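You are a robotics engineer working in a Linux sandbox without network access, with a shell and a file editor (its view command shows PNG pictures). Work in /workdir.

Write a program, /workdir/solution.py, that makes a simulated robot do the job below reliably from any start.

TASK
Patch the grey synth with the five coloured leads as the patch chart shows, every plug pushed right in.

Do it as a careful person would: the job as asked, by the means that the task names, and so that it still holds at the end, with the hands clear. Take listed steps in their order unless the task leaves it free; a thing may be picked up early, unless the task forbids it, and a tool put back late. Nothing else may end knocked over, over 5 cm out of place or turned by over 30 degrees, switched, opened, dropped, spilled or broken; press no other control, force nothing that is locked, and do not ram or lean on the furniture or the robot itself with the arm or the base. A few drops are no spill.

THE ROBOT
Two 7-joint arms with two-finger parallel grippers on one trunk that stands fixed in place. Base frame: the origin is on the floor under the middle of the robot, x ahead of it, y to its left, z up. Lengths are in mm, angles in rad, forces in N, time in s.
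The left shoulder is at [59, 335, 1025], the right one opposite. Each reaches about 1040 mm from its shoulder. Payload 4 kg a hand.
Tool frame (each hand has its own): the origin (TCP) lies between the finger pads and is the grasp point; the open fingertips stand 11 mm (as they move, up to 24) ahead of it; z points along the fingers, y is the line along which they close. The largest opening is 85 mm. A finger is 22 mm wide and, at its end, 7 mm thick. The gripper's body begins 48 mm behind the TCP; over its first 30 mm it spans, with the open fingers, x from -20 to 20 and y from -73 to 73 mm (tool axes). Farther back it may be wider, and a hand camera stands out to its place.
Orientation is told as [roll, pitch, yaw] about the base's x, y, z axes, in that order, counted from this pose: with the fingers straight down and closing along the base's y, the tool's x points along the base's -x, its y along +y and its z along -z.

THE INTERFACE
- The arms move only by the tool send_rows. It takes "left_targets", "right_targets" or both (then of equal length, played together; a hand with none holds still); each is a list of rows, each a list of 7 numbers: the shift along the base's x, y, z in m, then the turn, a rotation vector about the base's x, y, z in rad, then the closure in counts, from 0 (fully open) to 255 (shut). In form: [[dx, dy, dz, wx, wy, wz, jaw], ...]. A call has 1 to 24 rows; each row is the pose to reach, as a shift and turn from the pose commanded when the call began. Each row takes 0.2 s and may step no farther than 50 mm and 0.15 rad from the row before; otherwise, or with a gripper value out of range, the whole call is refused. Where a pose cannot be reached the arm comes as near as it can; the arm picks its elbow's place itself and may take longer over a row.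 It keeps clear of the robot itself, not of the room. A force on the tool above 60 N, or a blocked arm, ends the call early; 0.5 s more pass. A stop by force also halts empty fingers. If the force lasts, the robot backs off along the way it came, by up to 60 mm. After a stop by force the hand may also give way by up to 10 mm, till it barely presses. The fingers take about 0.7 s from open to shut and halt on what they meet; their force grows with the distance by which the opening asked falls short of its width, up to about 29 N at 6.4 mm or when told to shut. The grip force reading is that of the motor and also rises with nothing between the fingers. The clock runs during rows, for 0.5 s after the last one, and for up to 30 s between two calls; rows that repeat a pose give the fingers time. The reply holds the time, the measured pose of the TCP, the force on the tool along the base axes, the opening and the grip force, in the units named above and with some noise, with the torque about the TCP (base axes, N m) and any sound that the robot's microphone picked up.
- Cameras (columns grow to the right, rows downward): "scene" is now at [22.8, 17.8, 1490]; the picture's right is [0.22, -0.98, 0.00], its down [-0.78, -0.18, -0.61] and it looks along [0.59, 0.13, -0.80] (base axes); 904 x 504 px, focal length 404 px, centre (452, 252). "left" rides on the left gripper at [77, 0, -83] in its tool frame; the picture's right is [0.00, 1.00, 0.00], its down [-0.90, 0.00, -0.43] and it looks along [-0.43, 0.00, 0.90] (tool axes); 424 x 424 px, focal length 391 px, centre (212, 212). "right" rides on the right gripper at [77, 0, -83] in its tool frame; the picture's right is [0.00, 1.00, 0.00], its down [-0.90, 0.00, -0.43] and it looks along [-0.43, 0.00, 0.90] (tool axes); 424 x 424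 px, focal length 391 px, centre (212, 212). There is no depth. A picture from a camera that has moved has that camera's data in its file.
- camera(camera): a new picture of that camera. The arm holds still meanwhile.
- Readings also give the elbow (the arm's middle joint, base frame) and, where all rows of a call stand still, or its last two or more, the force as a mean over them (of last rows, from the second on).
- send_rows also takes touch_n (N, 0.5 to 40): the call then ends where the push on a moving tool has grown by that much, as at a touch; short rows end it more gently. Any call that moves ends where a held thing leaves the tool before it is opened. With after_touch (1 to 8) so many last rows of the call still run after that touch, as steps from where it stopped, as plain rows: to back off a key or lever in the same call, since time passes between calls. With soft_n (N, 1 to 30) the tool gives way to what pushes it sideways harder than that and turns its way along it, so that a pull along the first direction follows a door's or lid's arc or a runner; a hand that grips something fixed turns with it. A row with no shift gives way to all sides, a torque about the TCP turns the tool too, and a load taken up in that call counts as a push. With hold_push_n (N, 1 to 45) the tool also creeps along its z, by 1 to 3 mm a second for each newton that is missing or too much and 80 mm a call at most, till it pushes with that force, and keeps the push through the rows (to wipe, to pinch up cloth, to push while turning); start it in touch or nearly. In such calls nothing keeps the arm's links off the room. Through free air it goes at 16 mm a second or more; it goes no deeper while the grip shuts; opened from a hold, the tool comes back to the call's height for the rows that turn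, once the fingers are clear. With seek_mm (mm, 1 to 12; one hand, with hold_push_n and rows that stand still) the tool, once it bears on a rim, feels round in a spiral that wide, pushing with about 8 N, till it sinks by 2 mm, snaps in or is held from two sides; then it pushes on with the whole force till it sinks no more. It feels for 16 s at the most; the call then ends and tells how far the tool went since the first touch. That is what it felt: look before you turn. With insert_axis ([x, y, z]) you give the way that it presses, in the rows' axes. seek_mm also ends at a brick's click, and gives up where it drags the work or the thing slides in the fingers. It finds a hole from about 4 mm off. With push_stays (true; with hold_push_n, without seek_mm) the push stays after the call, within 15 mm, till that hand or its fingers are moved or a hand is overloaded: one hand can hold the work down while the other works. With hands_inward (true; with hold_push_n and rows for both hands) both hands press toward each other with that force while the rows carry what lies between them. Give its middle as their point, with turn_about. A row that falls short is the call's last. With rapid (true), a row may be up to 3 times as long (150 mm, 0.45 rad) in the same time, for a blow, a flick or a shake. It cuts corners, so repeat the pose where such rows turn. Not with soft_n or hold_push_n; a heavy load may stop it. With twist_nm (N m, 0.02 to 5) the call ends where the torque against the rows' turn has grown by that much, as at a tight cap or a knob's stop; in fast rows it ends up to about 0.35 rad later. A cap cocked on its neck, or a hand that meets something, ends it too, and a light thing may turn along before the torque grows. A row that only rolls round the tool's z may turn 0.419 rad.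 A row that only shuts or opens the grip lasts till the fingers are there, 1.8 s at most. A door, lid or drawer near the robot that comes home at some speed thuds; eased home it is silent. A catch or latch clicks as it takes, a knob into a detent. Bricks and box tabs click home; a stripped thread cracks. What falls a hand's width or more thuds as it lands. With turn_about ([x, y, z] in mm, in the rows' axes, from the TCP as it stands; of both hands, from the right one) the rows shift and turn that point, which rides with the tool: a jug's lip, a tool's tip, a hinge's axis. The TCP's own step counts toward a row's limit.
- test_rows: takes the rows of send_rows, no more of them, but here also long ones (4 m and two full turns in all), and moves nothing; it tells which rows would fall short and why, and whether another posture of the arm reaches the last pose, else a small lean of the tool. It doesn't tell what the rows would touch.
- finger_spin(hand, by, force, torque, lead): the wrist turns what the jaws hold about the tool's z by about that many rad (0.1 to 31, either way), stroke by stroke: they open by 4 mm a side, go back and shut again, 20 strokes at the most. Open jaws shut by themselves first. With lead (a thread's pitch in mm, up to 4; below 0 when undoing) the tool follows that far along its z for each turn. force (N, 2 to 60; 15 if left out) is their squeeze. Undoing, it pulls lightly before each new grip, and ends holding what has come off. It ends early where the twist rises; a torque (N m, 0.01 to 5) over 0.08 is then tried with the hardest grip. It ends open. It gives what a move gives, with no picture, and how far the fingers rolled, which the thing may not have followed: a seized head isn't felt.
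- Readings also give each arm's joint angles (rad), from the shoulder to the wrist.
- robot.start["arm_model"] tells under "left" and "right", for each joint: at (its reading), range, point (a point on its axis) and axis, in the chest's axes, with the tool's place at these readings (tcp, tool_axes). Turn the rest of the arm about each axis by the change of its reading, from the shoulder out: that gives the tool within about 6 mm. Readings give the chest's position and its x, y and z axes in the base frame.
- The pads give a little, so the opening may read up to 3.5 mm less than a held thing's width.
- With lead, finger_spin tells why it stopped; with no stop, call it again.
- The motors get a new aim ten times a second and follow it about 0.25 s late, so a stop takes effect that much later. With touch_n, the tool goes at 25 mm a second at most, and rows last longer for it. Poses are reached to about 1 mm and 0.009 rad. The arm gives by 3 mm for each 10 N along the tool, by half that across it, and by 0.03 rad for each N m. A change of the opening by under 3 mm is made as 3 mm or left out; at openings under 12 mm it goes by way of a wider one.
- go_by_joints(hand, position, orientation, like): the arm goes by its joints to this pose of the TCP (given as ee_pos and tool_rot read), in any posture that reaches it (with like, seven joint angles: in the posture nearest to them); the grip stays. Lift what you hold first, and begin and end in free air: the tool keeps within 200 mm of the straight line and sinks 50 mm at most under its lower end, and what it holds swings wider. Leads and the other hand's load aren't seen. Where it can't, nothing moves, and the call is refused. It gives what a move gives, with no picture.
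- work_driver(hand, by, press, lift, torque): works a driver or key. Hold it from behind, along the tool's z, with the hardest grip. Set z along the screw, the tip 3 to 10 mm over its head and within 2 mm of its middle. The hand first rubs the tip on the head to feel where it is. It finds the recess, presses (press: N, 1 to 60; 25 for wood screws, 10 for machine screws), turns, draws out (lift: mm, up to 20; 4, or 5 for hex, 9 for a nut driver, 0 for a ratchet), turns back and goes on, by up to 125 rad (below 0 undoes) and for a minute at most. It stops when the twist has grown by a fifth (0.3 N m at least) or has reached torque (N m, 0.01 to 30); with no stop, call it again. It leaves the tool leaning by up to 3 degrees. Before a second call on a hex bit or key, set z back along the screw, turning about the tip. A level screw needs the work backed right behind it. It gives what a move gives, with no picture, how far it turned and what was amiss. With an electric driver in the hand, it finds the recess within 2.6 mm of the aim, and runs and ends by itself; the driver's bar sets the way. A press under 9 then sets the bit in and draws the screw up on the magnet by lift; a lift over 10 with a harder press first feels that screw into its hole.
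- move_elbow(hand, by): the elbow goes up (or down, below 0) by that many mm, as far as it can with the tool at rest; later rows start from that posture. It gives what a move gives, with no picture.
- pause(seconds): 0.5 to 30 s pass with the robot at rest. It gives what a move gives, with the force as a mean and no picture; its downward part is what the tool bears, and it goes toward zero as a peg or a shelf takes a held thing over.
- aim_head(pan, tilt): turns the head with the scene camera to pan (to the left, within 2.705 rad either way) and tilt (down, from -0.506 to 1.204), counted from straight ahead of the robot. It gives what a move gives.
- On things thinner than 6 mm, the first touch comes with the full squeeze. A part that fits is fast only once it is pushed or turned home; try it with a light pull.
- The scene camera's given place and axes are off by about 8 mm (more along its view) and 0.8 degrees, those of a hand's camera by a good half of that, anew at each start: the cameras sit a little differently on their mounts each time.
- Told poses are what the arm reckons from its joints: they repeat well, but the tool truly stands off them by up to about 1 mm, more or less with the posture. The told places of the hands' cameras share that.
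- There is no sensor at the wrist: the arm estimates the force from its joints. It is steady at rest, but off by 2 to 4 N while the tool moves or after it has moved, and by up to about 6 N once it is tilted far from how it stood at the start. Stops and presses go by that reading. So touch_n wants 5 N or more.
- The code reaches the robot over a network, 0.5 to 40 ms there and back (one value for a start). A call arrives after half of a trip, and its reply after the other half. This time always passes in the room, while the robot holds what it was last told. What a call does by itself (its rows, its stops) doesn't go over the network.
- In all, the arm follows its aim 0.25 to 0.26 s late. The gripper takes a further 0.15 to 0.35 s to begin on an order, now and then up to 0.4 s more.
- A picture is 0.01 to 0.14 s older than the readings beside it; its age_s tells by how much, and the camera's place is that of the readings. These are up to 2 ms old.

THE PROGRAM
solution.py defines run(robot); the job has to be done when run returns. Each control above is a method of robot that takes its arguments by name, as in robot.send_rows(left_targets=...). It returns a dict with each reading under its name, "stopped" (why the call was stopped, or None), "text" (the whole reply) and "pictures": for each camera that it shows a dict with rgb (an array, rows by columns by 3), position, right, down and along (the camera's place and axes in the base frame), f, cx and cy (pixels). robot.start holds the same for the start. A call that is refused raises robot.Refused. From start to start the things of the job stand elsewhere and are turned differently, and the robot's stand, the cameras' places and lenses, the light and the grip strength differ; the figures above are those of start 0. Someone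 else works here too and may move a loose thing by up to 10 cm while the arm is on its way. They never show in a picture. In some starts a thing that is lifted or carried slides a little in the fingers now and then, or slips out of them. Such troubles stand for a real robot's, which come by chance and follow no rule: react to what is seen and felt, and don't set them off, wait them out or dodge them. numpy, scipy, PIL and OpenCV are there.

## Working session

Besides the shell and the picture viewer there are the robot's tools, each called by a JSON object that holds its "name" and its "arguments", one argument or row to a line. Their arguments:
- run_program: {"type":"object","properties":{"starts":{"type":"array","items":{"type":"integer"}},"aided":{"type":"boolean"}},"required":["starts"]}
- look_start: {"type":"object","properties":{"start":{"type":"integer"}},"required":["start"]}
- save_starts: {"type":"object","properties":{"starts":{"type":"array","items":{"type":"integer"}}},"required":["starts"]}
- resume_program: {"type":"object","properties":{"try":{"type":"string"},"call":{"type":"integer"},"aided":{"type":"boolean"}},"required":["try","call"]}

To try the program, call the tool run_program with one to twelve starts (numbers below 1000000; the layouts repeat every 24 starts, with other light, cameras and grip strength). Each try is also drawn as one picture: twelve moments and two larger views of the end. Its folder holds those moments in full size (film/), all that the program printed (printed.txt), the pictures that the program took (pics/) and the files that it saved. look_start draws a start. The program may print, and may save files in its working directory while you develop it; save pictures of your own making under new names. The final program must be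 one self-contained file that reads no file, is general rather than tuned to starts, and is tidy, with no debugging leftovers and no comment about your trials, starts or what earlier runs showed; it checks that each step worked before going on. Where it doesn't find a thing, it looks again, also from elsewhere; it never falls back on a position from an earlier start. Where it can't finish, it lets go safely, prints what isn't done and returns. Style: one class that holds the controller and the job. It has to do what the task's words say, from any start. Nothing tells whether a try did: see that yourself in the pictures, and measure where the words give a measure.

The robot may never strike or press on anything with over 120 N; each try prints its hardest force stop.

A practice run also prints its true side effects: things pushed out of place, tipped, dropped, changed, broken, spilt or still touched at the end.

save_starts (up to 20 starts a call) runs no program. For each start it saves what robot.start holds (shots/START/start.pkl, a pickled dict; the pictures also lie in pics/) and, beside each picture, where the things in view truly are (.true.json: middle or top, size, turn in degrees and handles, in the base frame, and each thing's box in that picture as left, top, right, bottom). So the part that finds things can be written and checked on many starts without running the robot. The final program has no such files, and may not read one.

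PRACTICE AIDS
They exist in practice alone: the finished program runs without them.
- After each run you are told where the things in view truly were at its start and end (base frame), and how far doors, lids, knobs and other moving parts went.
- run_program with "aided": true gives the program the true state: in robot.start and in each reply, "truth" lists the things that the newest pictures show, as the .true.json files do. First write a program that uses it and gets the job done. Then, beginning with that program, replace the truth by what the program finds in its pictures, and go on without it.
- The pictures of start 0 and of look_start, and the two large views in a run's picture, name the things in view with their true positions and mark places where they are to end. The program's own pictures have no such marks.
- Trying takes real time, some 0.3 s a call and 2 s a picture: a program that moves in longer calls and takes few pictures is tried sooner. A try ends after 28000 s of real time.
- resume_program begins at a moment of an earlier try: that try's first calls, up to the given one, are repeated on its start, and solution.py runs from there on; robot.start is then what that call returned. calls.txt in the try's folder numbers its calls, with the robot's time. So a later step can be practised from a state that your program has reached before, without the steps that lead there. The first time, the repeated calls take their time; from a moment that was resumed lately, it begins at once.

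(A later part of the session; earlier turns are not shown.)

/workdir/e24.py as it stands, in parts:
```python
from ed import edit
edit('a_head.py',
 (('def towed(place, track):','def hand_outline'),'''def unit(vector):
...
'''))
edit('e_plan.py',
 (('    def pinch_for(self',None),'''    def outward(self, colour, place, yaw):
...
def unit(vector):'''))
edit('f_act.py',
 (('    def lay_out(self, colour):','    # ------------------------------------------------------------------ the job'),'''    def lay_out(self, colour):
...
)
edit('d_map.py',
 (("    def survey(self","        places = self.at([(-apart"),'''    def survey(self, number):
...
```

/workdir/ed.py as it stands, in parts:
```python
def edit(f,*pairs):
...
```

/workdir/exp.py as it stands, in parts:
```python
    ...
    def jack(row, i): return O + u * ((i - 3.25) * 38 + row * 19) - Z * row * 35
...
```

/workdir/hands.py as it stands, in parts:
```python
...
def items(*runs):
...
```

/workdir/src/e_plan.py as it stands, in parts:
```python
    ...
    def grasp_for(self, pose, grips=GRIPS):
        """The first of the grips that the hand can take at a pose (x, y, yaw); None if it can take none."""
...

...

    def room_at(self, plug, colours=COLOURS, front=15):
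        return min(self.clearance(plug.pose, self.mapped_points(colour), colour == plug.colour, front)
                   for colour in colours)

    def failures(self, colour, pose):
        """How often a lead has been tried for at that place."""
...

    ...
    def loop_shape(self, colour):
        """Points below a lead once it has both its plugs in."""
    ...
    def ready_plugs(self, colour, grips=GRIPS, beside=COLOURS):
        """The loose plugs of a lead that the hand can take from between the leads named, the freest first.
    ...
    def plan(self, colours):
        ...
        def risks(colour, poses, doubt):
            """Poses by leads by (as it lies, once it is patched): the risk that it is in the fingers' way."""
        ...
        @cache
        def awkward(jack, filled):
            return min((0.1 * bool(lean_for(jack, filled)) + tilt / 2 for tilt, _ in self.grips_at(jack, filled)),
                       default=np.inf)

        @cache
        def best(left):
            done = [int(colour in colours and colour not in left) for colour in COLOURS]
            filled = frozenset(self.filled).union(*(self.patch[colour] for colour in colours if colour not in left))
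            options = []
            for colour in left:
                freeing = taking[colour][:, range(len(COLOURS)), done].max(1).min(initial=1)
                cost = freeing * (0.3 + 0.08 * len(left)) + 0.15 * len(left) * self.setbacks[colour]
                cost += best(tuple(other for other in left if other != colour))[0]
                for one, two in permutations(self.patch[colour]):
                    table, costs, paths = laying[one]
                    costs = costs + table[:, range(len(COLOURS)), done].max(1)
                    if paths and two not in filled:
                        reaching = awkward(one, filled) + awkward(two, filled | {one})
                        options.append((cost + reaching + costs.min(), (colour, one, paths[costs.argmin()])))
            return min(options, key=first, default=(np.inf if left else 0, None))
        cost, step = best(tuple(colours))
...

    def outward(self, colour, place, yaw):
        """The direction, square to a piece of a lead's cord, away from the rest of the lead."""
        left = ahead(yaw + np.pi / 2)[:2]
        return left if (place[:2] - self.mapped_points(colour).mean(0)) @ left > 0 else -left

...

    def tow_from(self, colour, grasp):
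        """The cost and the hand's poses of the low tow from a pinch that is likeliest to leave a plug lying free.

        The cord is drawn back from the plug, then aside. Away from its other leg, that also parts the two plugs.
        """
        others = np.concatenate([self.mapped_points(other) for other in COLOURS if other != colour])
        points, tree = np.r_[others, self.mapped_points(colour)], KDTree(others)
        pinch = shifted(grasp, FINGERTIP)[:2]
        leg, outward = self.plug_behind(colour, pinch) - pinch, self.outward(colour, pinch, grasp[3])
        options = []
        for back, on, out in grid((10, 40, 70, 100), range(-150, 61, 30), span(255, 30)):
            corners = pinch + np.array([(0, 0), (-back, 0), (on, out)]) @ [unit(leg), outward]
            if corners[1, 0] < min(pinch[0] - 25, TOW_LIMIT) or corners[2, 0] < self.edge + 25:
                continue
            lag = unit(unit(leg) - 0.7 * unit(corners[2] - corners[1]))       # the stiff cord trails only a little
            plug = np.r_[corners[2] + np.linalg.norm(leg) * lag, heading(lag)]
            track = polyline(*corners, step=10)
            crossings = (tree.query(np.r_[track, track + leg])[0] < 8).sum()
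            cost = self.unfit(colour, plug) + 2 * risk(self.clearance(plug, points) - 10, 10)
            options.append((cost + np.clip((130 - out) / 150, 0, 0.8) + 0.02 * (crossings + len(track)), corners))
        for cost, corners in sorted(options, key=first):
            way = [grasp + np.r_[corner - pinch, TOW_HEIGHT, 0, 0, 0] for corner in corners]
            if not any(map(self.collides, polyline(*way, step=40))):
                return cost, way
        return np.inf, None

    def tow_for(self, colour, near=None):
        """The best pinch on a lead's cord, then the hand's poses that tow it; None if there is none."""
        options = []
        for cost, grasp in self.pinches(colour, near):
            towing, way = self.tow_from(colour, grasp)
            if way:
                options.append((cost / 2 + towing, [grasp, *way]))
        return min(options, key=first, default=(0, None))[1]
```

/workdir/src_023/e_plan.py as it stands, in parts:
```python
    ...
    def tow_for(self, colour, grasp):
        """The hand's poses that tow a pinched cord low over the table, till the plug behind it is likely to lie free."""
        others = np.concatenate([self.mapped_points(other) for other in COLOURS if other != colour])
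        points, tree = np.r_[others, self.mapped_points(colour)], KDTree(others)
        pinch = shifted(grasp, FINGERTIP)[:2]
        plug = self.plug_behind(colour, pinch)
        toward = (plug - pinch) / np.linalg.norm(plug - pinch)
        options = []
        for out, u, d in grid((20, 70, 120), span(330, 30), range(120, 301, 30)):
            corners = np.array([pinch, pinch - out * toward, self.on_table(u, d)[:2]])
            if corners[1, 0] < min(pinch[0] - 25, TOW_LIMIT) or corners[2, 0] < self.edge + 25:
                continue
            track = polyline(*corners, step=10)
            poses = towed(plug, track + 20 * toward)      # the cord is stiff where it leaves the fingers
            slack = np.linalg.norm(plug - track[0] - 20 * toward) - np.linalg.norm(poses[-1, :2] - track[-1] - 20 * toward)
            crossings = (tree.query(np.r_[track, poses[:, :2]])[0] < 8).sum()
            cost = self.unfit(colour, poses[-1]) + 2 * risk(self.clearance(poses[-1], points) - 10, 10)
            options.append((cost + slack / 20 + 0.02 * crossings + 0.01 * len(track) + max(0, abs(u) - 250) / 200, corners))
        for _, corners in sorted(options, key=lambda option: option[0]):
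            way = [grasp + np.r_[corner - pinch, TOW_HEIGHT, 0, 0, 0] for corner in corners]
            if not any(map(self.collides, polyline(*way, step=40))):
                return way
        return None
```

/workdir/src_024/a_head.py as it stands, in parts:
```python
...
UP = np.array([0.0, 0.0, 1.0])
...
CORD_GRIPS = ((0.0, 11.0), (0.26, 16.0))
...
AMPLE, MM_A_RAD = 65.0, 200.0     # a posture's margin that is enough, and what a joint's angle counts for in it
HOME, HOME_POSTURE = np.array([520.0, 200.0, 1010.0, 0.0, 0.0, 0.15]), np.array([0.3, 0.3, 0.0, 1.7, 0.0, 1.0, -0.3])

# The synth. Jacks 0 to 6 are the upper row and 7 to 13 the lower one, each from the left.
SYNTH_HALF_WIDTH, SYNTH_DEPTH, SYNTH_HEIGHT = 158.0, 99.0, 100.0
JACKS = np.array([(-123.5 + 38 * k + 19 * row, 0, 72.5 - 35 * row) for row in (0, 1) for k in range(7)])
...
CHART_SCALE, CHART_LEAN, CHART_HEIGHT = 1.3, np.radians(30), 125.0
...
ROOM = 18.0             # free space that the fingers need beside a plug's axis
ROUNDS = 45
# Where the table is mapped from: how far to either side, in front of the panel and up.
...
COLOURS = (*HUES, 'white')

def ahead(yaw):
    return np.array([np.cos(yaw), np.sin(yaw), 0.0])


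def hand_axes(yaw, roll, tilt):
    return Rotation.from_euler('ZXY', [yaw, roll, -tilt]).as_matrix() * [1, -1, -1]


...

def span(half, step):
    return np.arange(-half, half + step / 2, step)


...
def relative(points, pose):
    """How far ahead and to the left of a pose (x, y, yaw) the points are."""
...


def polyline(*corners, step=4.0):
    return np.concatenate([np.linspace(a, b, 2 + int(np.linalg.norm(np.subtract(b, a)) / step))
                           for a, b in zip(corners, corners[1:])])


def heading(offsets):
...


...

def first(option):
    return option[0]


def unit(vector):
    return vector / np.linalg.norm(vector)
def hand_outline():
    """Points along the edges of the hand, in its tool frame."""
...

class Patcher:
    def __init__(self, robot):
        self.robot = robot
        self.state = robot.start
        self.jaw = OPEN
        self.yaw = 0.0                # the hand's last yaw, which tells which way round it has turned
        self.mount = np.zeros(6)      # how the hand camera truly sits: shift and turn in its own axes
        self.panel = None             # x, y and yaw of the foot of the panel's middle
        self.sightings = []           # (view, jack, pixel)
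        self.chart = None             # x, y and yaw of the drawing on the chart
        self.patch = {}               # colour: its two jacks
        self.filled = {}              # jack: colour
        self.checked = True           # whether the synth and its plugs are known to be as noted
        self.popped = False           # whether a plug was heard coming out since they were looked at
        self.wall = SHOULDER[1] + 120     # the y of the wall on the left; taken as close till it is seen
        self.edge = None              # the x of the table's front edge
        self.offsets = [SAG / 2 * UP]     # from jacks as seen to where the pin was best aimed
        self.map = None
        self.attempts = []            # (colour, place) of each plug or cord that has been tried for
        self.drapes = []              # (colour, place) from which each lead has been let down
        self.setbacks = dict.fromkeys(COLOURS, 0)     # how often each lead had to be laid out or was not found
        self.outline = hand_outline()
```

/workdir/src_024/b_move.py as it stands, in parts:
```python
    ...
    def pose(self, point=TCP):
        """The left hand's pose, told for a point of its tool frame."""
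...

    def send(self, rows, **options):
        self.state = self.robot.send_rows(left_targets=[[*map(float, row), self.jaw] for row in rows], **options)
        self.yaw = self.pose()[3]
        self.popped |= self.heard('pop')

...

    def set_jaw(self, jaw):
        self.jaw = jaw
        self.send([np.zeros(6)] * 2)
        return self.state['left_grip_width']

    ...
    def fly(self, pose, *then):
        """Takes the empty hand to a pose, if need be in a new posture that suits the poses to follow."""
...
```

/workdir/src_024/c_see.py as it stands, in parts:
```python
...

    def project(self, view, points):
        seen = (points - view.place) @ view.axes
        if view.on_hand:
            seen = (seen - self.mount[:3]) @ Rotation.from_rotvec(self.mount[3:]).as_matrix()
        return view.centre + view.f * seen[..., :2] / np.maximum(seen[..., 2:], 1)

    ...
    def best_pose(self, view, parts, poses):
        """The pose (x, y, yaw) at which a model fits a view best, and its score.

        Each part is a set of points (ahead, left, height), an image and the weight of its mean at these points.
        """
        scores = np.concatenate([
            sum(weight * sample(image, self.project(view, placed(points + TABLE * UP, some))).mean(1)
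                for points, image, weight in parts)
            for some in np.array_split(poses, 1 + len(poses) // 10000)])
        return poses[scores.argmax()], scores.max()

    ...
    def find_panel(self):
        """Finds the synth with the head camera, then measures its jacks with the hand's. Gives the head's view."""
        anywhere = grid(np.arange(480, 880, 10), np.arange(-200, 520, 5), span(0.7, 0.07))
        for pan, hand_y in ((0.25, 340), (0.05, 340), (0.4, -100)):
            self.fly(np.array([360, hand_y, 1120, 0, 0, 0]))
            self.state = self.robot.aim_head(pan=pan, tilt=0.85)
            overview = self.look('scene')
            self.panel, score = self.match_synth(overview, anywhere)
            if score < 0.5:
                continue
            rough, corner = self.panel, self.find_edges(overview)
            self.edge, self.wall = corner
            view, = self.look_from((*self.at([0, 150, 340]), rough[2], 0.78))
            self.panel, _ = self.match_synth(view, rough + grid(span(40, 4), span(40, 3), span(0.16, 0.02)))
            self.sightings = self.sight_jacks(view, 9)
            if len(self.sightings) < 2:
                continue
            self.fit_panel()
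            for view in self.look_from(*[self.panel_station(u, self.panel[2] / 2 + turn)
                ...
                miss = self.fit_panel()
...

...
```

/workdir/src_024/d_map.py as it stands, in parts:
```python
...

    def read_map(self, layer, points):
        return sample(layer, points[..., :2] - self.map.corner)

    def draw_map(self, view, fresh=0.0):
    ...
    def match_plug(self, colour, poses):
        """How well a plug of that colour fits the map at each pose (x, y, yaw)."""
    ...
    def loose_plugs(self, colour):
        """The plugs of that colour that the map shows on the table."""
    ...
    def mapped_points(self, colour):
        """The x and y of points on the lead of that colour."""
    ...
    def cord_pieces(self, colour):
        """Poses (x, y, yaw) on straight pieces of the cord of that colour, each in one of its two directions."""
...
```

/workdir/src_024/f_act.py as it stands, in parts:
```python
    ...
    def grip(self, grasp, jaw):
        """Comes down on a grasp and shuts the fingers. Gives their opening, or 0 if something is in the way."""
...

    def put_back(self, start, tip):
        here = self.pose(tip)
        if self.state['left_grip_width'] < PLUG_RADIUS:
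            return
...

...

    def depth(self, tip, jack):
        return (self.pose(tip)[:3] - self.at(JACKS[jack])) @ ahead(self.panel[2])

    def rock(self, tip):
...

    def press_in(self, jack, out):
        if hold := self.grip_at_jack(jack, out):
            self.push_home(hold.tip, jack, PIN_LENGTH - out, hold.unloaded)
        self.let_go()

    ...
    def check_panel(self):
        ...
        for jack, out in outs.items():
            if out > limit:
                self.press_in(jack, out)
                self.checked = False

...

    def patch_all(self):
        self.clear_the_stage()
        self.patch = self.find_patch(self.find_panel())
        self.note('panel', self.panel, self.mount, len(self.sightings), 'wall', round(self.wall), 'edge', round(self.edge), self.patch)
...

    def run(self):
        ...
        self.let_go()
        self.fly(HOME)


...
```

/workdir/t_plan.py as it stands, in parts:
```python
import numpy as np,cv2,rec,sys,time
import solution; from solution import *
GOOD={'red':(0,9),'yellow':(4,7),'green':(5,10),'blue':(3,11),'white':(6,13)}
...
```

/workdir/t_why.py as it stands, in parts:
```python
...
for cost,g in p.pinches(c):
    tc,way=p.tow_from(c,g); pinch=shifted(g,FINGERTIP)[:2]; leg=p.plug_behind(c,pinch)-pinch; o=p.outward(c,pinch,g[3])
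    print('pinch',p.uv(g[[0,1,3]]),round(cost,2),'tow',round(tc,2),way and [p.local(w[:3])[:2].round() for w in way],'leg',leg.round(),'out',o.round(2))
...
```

```bash
cd /workdir && awk '/\[225\] == red/{f=1} f{print; n++} n>22{exit}' runs/024_start67/log.txt | cut -c1-200; grep -c "elbow \[" runs/024_start*/log.txt | tr '\n' ' '; grep -h "^\[[0-9]*\] end" runs/024_start*/log.txt | tr '\n' ';'
```

```text
[225] == red 9 (-137, 84, -19) room 34 landing [-223.  105.  360.]
[225]    posture -87 -> -12 [ 0.16  0.38  0.09  2.23 -0.58  0.24  0.83]
[228] close [((-98, 98, -19), 0.99, 6), ((-137, 84, -19), 0.99, 34)] 1
[232] down [-0.12  0.51 -0.04  0.   -0.   -0.  ] [ 0.1 -0.1  0.2]
[234] shut 12.1
[241]    follow 4 0.03 [-0.01  0.16 -0.01]
   [242] elbow [206.2, 177.0, 1388.9] [220.9, 205.9, 1392.9] [ 0.3 -0.4  1. ] 
   [244] elbow [296.0, 384.1, 1369.0] [291.1, 364.0, 1374.9] [-0.8  0.  -0.4] 
[244]    stalled [-0.1  0.6  2.9] 12.1
   [246] elbow [291.1, 364.0, 1374.9] [286.0, 339.0, 1380.1] [-0.1  0.1  0. ] 
   [248] elbow [304.9, 389.2, 1361.9] [302.1, 362.0, 1368.0] [-0.1 -0.1  0. ] 
[255]    posture 20 -> 23 [ 0.06  0.6  -0.45  2.4  -0.77 -0.65  0.5 ]
[258]    posture 26 -> 38 [ 0.62  0.66 -0.21  2.32 -0.96 -0.76  0.31]
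[261]    posture 42 -> 59 [ 0.83  0.74 -0.25  2.01 -1.4  -0.79  0.63]
[264]    follow 11 0.11 [0.35 0.02 0.05]
[264] inspect b3:-0.9 b11:-0.7 g10:-0.8 g5:-1.4 y4:-1.0 y7:-0.6
[268]    posture 40 -> 65 [ 0.71  0.06  0.64  2.16  0.01  0.42 -0.1 ]
[271] loose R(-198, 188, 119) R(-139, 85, -1) W(-20, 66, 15) W(22, 56, 15)
[271] plan cost 1.44
[271] plan cost time 0.3
[271] == red 9 (-198, 188, 119) room 71 landing [165. 105. 360.]
[271]    posture -52 -> -39 [ 1.06  0.93  1.24  1.78 -0.59  1.2  -1.7 ]
[274] close [((-196, 188, 119), 0.99, 68), ((-139, 85, -1), 0.94, 44)] 1
runs/024_start48/log.txt:2 runs/024_start49/log.txt:1 runs/024_start50/log.txt:1 runs/024_start51/log.txt:0 runs/024_start52/log.txt:0 runs/024_start53/log.txt:0 runs/024_start54/log.txt:3 runs/024_start55/log.txt:2 runs/024_start56/log.txt:2 runs/024_start60/log.txt:2 runs/024_start67/log.txt:16 runs/024_start71/log.txt:2 [379] end 767.2 real 719 elbow -125 10;[373] end 753.3 real 718 elbow -76 10;[377] end 738.6 real 725 elbow -92 10;[409] end 831.0 real 789 elbow -96 10;[429] end 868.6 real 821 elbow -125 10;[360] end 745.4 real 735 elbow -126 10;[447] end 889.1 real 834 elbow -78 10;[416] end 831.7 real 792 elbow -133 10;[457] end 925.7 real 818 elbow -141 10;[395] end 819.0 real 705 elbow -126 10;[748] end 1492.4 real 1147 elbow -78 10;[382] end 775.5 real 768 elbow -144 10;
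```

```bash
cd /workdir && cat > e25.py <<'EOF'
from ed import edit
edit('e_plan.py',
 (('    def outward(self','    def tow_from(self'),'''    def outward(self, colour, pose):
        """The direction square to a lead's cord at a pose (x, y, yaw), away from the lead's other leg."""
        along, aside = relative(self.mapped_points(colour), pose)
        return ahead(pose[2] - np.copysign(np.pi / 2, aside[np.hypot(along, aside) < 80].sum()))[:2]

    def pinches(self, colour, near=None):
        """For each leg of a lead: the cost and the grasp of the pinch on its cord where the fingers have most room."""
        points = np.concatenate([self.mapped_points(other) for other in COLOURS])
        ends = np.reshape([plug.pose[:2] for plug in self.loose_plugs(colour)], (-1, 2))
        legs = {}
        for piece in self.cord_pieces(colour):
            along, aside = relative(points, piece)
            distance = np.hypot(np.maximum(np.abs(along) - 6, 0), aside)
            left, right = (distance[side * aside > 4 + along ** 2 / 60].min(initial=25) for side in (1, -1))
            shift = np.clip((min(left, 19) - min(right, 19)) / 2, -3.5, 3.5)
            room, leg = min(left - shift, right + shift), np.linalg.norm(ends - piece[:2], axis=1).min(initial=200)
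            if room < 14.5 or leg < 40 or piece[0] < self.edge + 15:
                continue
            for turn in (0, np.pi):
                grasp = self.grasp_for(piece + shift * ahead(piece[2] + np.pi / 2) + turn * UP, CORD_GRIPS)
                if grasp is not None and (near is None or np.linalg.norm((grasp - near)[:4] * [1, 1, 0, 20]) < 30):
                    cost = self.failures(colour, grasp) - room / 12 + grasp[5] + 0.2 * abs(grasp[3]) + leg / 200
                    legs.setdefault(self.outward(colour, piece)[1] > 0, []).append((cost, grasp))
        return [min(options, key=first) for options in legs.values()]

'''),
 ("self.outward(colour, pinch, grasp[3])","self.outward(colour, np.r_[pinch, grasp[3]])"),
 ("np.clip((130 - out) / 150, 0, 0.8)","np.clip((130 - out) / 150, 0, 1.5)"))
edit('a_head.py',("ROUNDS = 45","ROUNDS = 60"))
EOF
PYTHONPATH=/workdir python3 e25.py && sh mk.sh && sed -i 's/p.outward(c,pinch,g\[3\])/p.outward(c,np.r_[pinch,g[3]])/' t_why.py && python3 t_why.py 024_start67 346 white 3 | grep pinch; python3 t_why.py 024_start67 394 white 3 | grep pinch;  python3 t_why.py 024_start67 431 white 4 | grep pinch; python3 t_tow.py 024
```

```text
pinch (7, 182, 14) -1.42 tow 0.76 [array([  7., 182.]), array([  9., 192.]), array([-247.,  214.])] leg [118.  22.] out [-0.21  0.98]
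pinch (50, 170, 14) -1.45 tow 0.62 [array([ 50., 170.]), array([ 53., 180.]), array([232., 218.])] leg [117.  24.] out [ 0.21 -0.98]
pinch (-231, 115, 74) -0.74 tow 0.53 [array([-231.,  115.]), array([-241.,  113.]), array([-202.,  233.])] leg [-17. -52.] out [-0.95  0.31]
pinch (-254, 86, 74) -0.66 tow inf None leg [-47. -74.] out [ 0.95 -0.31]
pinch (-221, 119, 74) -0.77 tow 0.52 [array([-221.,  119.]), array([-230.,  116.]), array([-250.,  220.])] leg [-13. -42.] out [-0.95  0.31]
pinch (-258, 86, -106) -0.46 tow 0.4 [array([-258.,   86.]), array([-267.,   81.]), array([-273.,  -74.])] leg [-48. -77.] out [ 0.95 -0.31]
```

View /workdir/v/a.png

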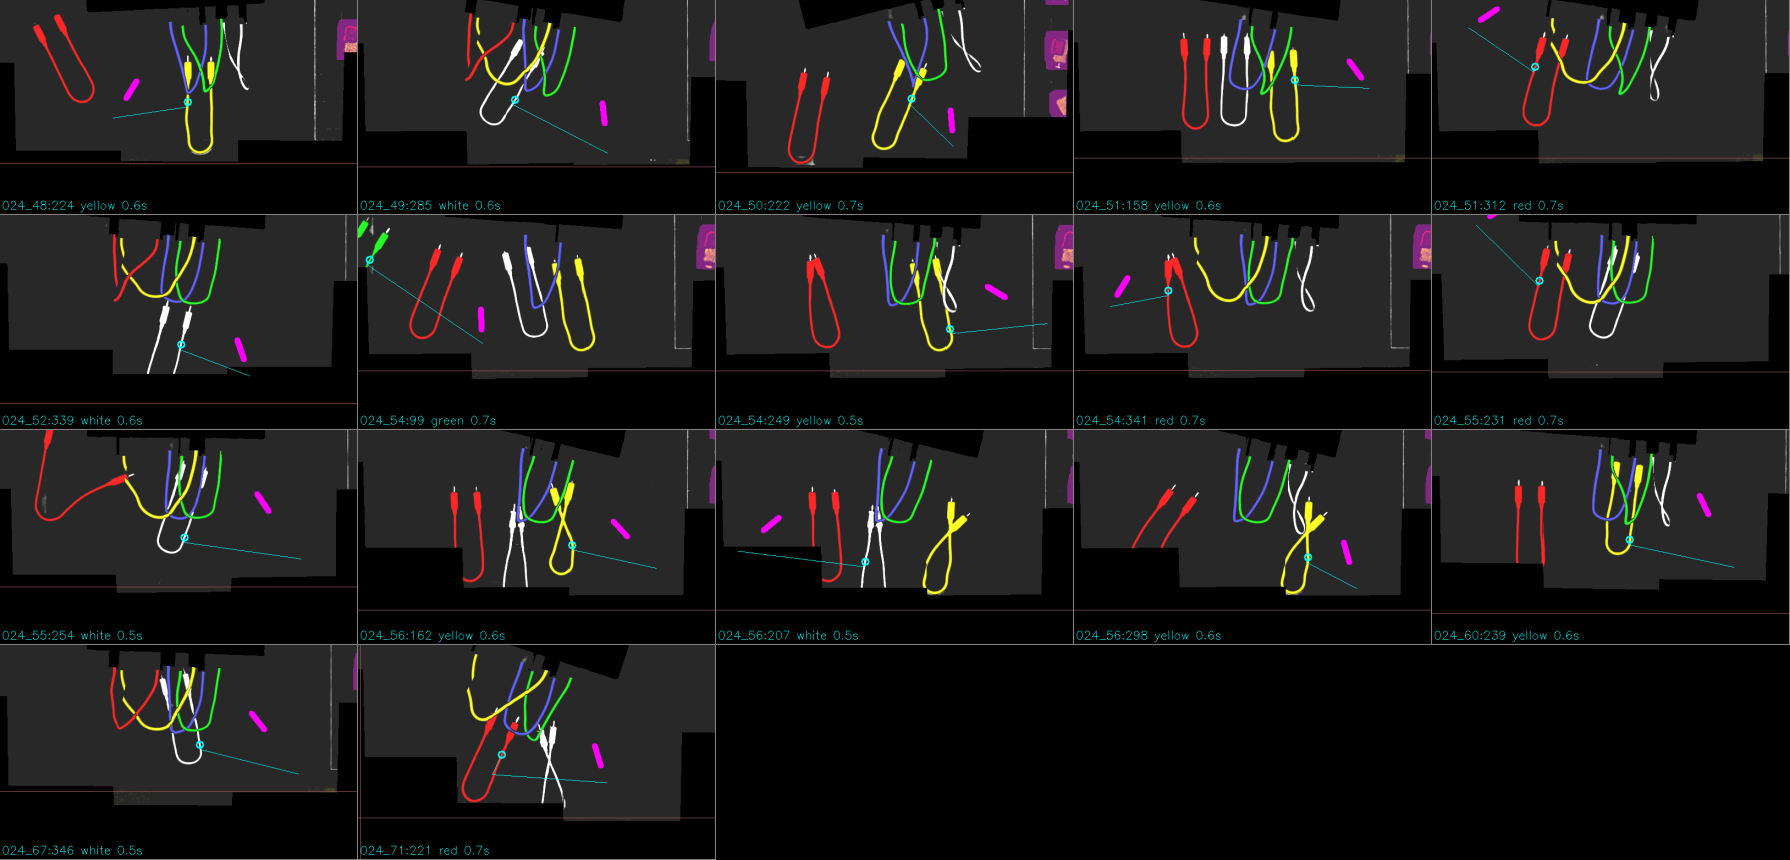

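```bash
cd /workdir && ls runs/024_start56 | grep -v "^map" ; ls runs/024_start56/film | head -20; ls runs/024_start56/pics | tail -4; du -sh runs; df -h /workdir | tail -1; awk 'length>120' solution.py | wc -l
```

```text
calls.txt
film
film.png
log.txt
pics
printed.txt
rec.pkl
solution.py
00_0s.png
01_38s.png
02_65s.png
03_111s.png
04_161s.png
05_201s.png
06_293s.png
07_370s.png
08_511s.png
09_716s.png
10_796s.png
11_926s.png
504_left.json
504_left.png
506_left.json
506_left.png
2.4G	runs
/dev/vda        252G  4.0G   78G   5% /
26
```

View /workdir/runs/024_start56/film.png

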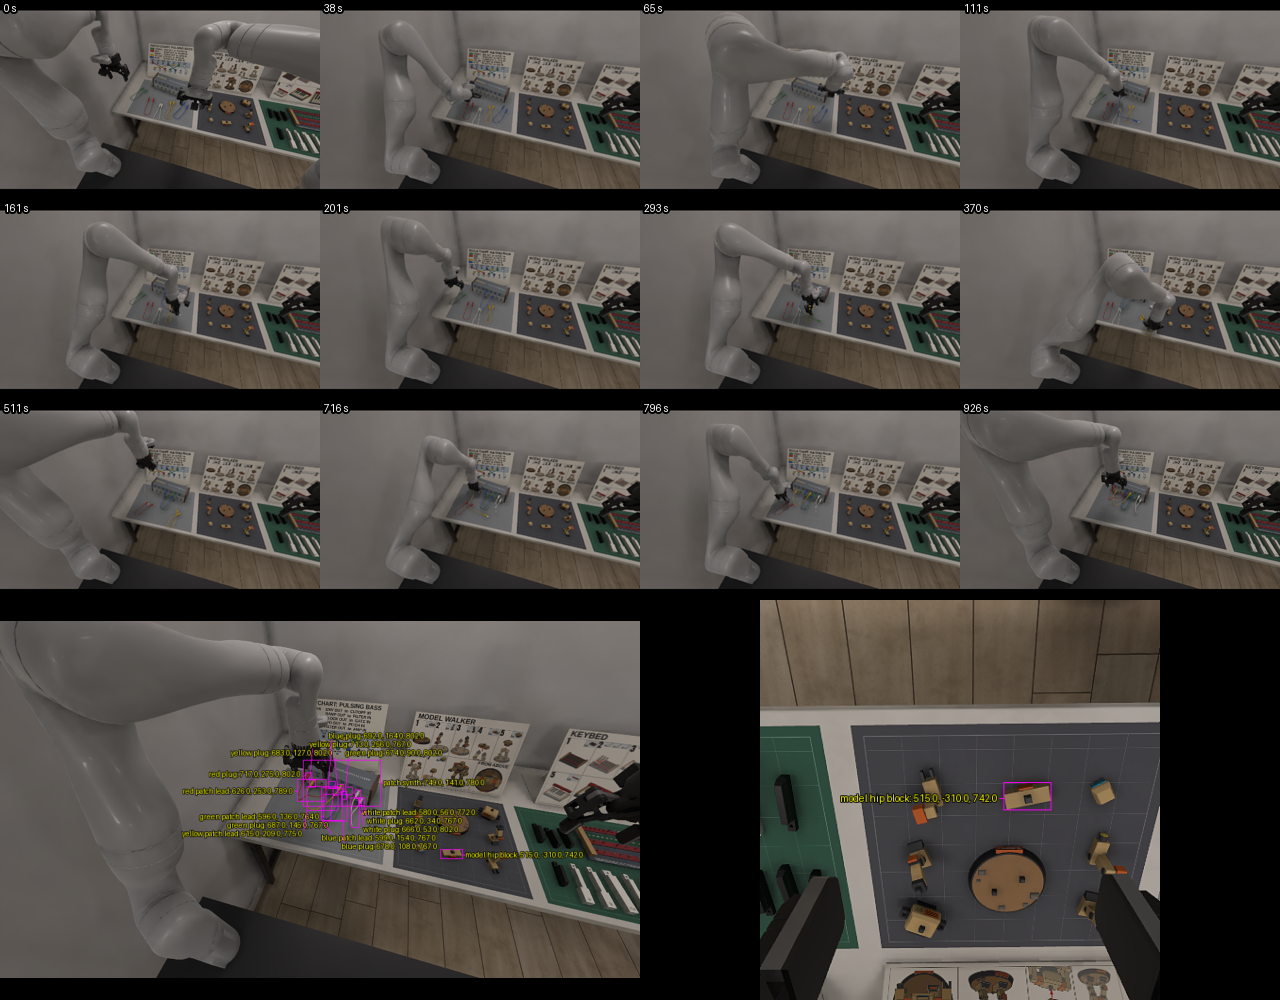

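```bash
cd /workdir && cat > mk.sh <<'EOF'
cd /workdir
python3 - "$1" <<'PY'
import glob,re,sys
final=sys.argv[1]=='final'
parts=[open(f).read().strip('\n') for f in sorted(glob.glob('src/[a-y]_*.py'))]
s='\n\n'.join(parts)+'\n'
if final: s=re.sub(r'(?m)^ *self\.note\(.*\n','',s)
else: s+=open('src/z_dbg.py').read()
open('solution.py','w').write(s)
PY
python3 -m pyflakes solution.py 2>/dev/null; python3 -c "import solution"
EOF
sh mk.sh final; awk 'length>120{print FNR": "length": "$0}' solution.py; wc solution.py; python3 -m pyflakes --version; python3 - <<'EOF'
import re,ast
s=open('/workdir/solution.py').read(); t=ast.parse(s)
names=set()
for n in ast.walk(t):
    if isinstance(n,ast.FunctionDef): names.add(n.name)
    if isinstance(n,ast.Name) and isinstance(n.ctx,ast.Store): names.add(n.id)
    if isinstance(n,ast.Attribute) and isinstance(n.ctx,ast.Store): names.add(n.attr)
    if isinstance(n,ast.alias): names.add(n.asname or n.name)
print([n for n in names if len(re.findall(r'\b'+n+r'\b',s))<2])
for f in ast.walk(t):
    if isinstance(f,ast.FunctionDef):
        st={n.id for n in ast.walk(f) if isinstance(n,ast.Name) and isinstance(n.ctx,ast.Store)}|{a.arg for a in f.args.args}
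        ld={n.id for n in ast.walk(f) if isinstance(n,ast.Name) and isinstance(n.ctx,ast.Load)}
        if st-ld-{'_'}: print(f.name,st-ld-{'_'})
print([f.name for f in ast.walk(t) if isinstance(f,ast.FunctionDef) and not ast.get_docstring(f)])
EOF
```

```text
463: 123:             return np.c_[-down * np.sin(CHART_LEAN), -CHART_SCALE * places[:, 0], CHART_HEIGHT - down * np.cos(CHART_LEAN)]
665: 122:         scores = np.concatenate([self.match_plug(colour, some) for some in np.array_split(poses, 1 + len(poses) // 9999)])
768: 122:         """Ways to lay down a hanging lead's far plug as the other goes to a jack: the plug's pose, its cost, the path."""
778: 125:                 tried = sum(np.exp(-np.linalg.norm(place - path[0]) / 50) for other, place in self.drapes if other == colour)
810: 121:         lying, loops = ({colour: shape(colour) for colour in COLOURS} for shape in (self.mapped_points, self.loop_shape))
811: 132:         taking = {colour: risks(colour, [plug.pose for plug in self.ready_plugs(colour, beside=[colour])], 2) for colour in colours}
 1214  8181 67102 solution.py
['__init__']
['ahead', 'hand_axes', 'span', 'polyline', 'heading', 'first', 'unit', 'run', '__init__', 'send', 'heard', 'set_jaw', 'force', 'posture', 'project', 'read_map', 'room_at', 'empty_jacks', 'put_back', 'lean_at', 'depth', 'press_in', 'patch_all', 'run', 'drawn', 'darkest_step', 'misses', 'misses', 'awkward', 'best']
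python3.13: No module named pyflakes
```

```bash
cd /workdir && cat runs/02[0134]_start*/log.txt runs/01[6789]_start*/log.txt 2>/dev/null | grep inspect | python3 -c "
import sys,re,collections,numpy as np
D=collections.defaultdict(list)
for l in sys.stdin:
    for k,v in re.findall(r'([a-z]\d+):(-?[\d.]+)',l): D[k].append(float(v))
for k,v in D.items(): print(k,len(v),np.percentile(v,[0,10,50,90,100]).round(1))
"; grep -l "pop" runs/02[0134]_start*/log.txt
```

```text
b3 76 [-8.1 -1.2 -0.9 -0.6 -0.3]
b11 76 [-2.3 -0.9 -0.6 -0.4  2.3]
g10 76 [-3.3 -1.  -0.8 -0.6 -0.2]
g5 78 [-5.1 -1.4 -1.2 -0.8 -0.4]
w13 64 [-10.2  -3.4  -3.2  -0.6  -0.4]
w6 62 [-3.7  1.6  3.   4.1  4.9]
y7 74 [-4.7 -0.8 -0.6 -0.3  0.5]
y4 74 [-2.1 -1.1 -0.8 -0.3  7.8]
r9 69 [-2.6 -1.  -0.8 -0.5 -0.4]
r0 69 [-1.3 -1.1 -0.9 -0.5  9. ]
runs/020_start19/log.txt
runs/020_start4/log.txt
runs/020_start8/log.txt
runs/021_start30/log.txt
```

```bash
cd /workdir && cat > e26.py <<'EOF'
from ed import edit
edit('a_head.py',
 ("HOME, HOME_POSTURE = np.array([520.0, 200.0, 1010.0, 0.0, 0.0, 0.15]), np.array([0.3, 0.3, 0.0, 1.7, 0.0, 1.0, -0.3])\n",
  """HOME, HOME_POSTURE = np.array([520.0, 200.0, 1010.0, 0.0, 0.0, 0.15]), np.array([0.3, 0.3, 0.0, 1.7, 0.0, 1.0, -0.3])
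PARKED = np.array([360.0, 340.0, 1120.0, 0.0, 0.0, 0.0])      # clear of the work and of the head camera's view
"""),
 ("def ahead(yaw):\n",'def ahead(yaw):\n    """The level unit vector with that heading."""\n'),
 ("def hand_axes(yaw, roll, tilt):\n",'def hand_axes(yaw, roll, tilt):\n    """The tool\'s axes, as columns."""\n'),
 ("def polyline(*corners, step=4.0):\n",'def polyline(*corners, step=4.0):\n    """Points along the straight lines from corner to corner."""\n'),
 ("def first(option):\n    return option[0]\n\n\n",'''def cheapest(options):
    """Of some pairs of a cost and a choice, the one that costs least."""
    return min(options, key=lambda option: option[0], default=(np.inf, None))


'''),
 ("        self.outline = hand_outline()","        self.presses = [0] * len(JACKS)               # how often the plug in each jack has been pressed again\n        self.outline = hand_outline()"),
 ("class Patcher:\n",'class Patcher:\n    """Finds the synth, reads its chart, and patches it lead by lead."""\n\n'),
)
edit('b_move.py',
 ("    def send(self, rows, **options):\n",'    def send(self, rows, **options):\n        """Sends rows of a shift and a turn to the left hand, which keeps its grip."""\n'),
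 ("    def set_jaw(self, jaw):\n",'    def set_jaw(self, jaw):\n        """Moves the fingers and gives their opening."""\n'),
)
edit('c_see.py',
 ("""            return np.c_[-down * np.sin(CHART_LEAN), -CHART_SCALE * places[:, 0], CHART_HEIGHT - down * np.cos(CHART_LEAN)]
""","""            return np.c_[-down * np.sin(CHART_LEAN), -CHART_SCALE * places[:, 0],
                         CHART_HEIGHT - down * np.cos(CHART_LEAN)]
"""),
 ("    def project(self, view, points):\n",'    def project(self, view, points):\n        """The pixels (column, row) at which a view shows points."""\n'),
 ("""        for pan, hand_y in ((0.25, 340), (0.05, 340), (0.4, -100)):
            self.fly(np.array([360, hand_y, 1120, 0, 0, 0]))
""","""        for pan, hand_y in ((0.25, PARKED[1]), (0.05, PARKED[1]), (0.4, -100)):
            self.fly(np.r_[PARKED[0], hand_y, PARKED[2:]])
"""),
)
edit('d_map.py',
 ("""        scores = np.concatenate([self.match_plug(colour, some) for some in np.array_split(poses, 1 + len(poses) // 9999)])
""","""        scores = np.concatenate([self.match_plug(colour, some) for some in batches(poses)])
"""),
 ("    def read_map(self, layer, points):\n",'    def read_map(self, layer, points):\n        """The values of one of the map\'s layers at points on the table."""\n'),
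)
edit('c_see.py',("for some in np.array_split(poses, 1 + len(poses) // 10000)])","for some in batches(poses)])"))
edit('a_head.py',("def span(half, step):",'''def batches(rows, size=10000):
    return np.array_split(rows, 1 + len(rows) // size)


def span(half, step):'''))
edit('e_plan.py',
 ('''"""Ways to lay down a hanging lead's far plug as the other goes to a jack: the plug's pose, its cost, the path."""''',
  '''"""Ways to lay down a hanging lead's far plug as the other goes to a jack: its pose, the cost and the path."""'''),
 ("""                tried = sum(np.exp(-np.linalg.norm(place - path[0]) / 50) for other, place in self.drapes if other == colour)
""","""                tried = sum(np.exp(-np.linalg.norm(place - path[0]) / 50)
                            for other, place in self.drapes if other == colour)
"""),
 ("""        lying, loops = ({colour: shape(colour) for colour in COLOURS} for shape in (self.mapped_points, self.loop_shape))
        taking = {colour: risks(colour, [plug.pose for plug in self.ready_plugs(colour, beside=[colour])], 2) for colour in colours}
        laying = {}
        for colour in colours:
""","""        lying = {colour: self.mapped_points(colour) for colour in COLOURS}
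        loops = {colour: self.loop_shape(colour) for colour in COLOURS}
        taking, laying = {}, {}
        for colour in colours:
            taking[colour] = risks(colour, [plug.pose for plug in self.ready_plugs(colour, beside=[colour])], 2)
"""),
 ("        def awkward(jack, filled):\n",'        def awkward(jack, filled):\n            """The cost of getting at a jack between the filled ones."""\n'),
 ("        def best(left):\n",'        def best(left):\n            """The cost of patching the leads that are left, and the first step."""\n            if not left:\n                return 0, None\n'),
 ("return min(options, key=first, default=(np.inf if left else 0, None))","return cheapest(options)"),
 ("[min(options, key=first) for options in legs.values()]","[cheapest(options) for options in legs.values()]"),
 ("sorted(options, key=first)","sorted(options, key=lambda option: option[0])"),
 ("return min(options, key=first, default=(0, None))[1]","return cheapest(options)[1]"),
 ("    def room_at(self, plug, colours=COLOURS, front=15):\n",'    def room_at(self, plug, colours=COLOURS, front=15):\n        """The clearance of a loose plug from the leads named."""\n'),
)
edit('f_act.py',
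 ("    def put_back(self, start, tip):\n",'    def put_back(self, start, tip):\n        """Lowers the plug, if it is still in the hand, to a pose of its tip on the table."""\n'),
 ("    def depth(self, tip, jack):\n",'    def depth(self, tip, jack):\n        """How far the tip of the pin is past a jack\'s mouth."""\n'),
 ("    def press_in(self, jack, out):\n",'    def press_in(self, jack, out):\n        """Pushes home a plug that stands that far out of its jack."""\n        self.presses[jack] += 1\n'),
 ("            if out > limit:\n","            if out > limit and self.presses[jack] < 2:      # after that it is home by feel\n"),
 ("    def patch_all(self):\n",'    def patch_all(self):\n        """Returns once all the plugs are in and have been looked over."""\n'),
 ("        self.fly(HOME)\n","        self.fly(PARKED)\n"),
)
EOF
PYTHONPATH=/workdir python3 e26.py && sh mk.sh final && awk 'length>120{print FNR": "length": "$0}' solution.py; grep -n "first" solution.py | grep -v '"""\|#' | cut -c1-140; sh mk.sh; python3 t_why.py 024_start67 346 white 3 | grep pinch; rm -rf src_025; cp -r src src_025
```

```text
496:            second, first = np.sort(rows)[:, -2:].T
497:            if score < 0.7 or (first < 0.4).any() or (second > first / 2).any():
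649:        The first of the surveys begins a new map; the others are drawn over it.
pinch (7, 182, 14) -1.42 tow 0.76 [array([  7., 182.]), array([  9., 192.]), array([-247.,  214.])] leg [118.  22.] out [-0.21  0.98]
pinch (50, 170, 14) -1.45 tow 0.62 [array([ 50., 170.]), array([ 53., 180.]), array([232., 218.])] leg [117.  24.] out [ 0.21 -0.98]
```

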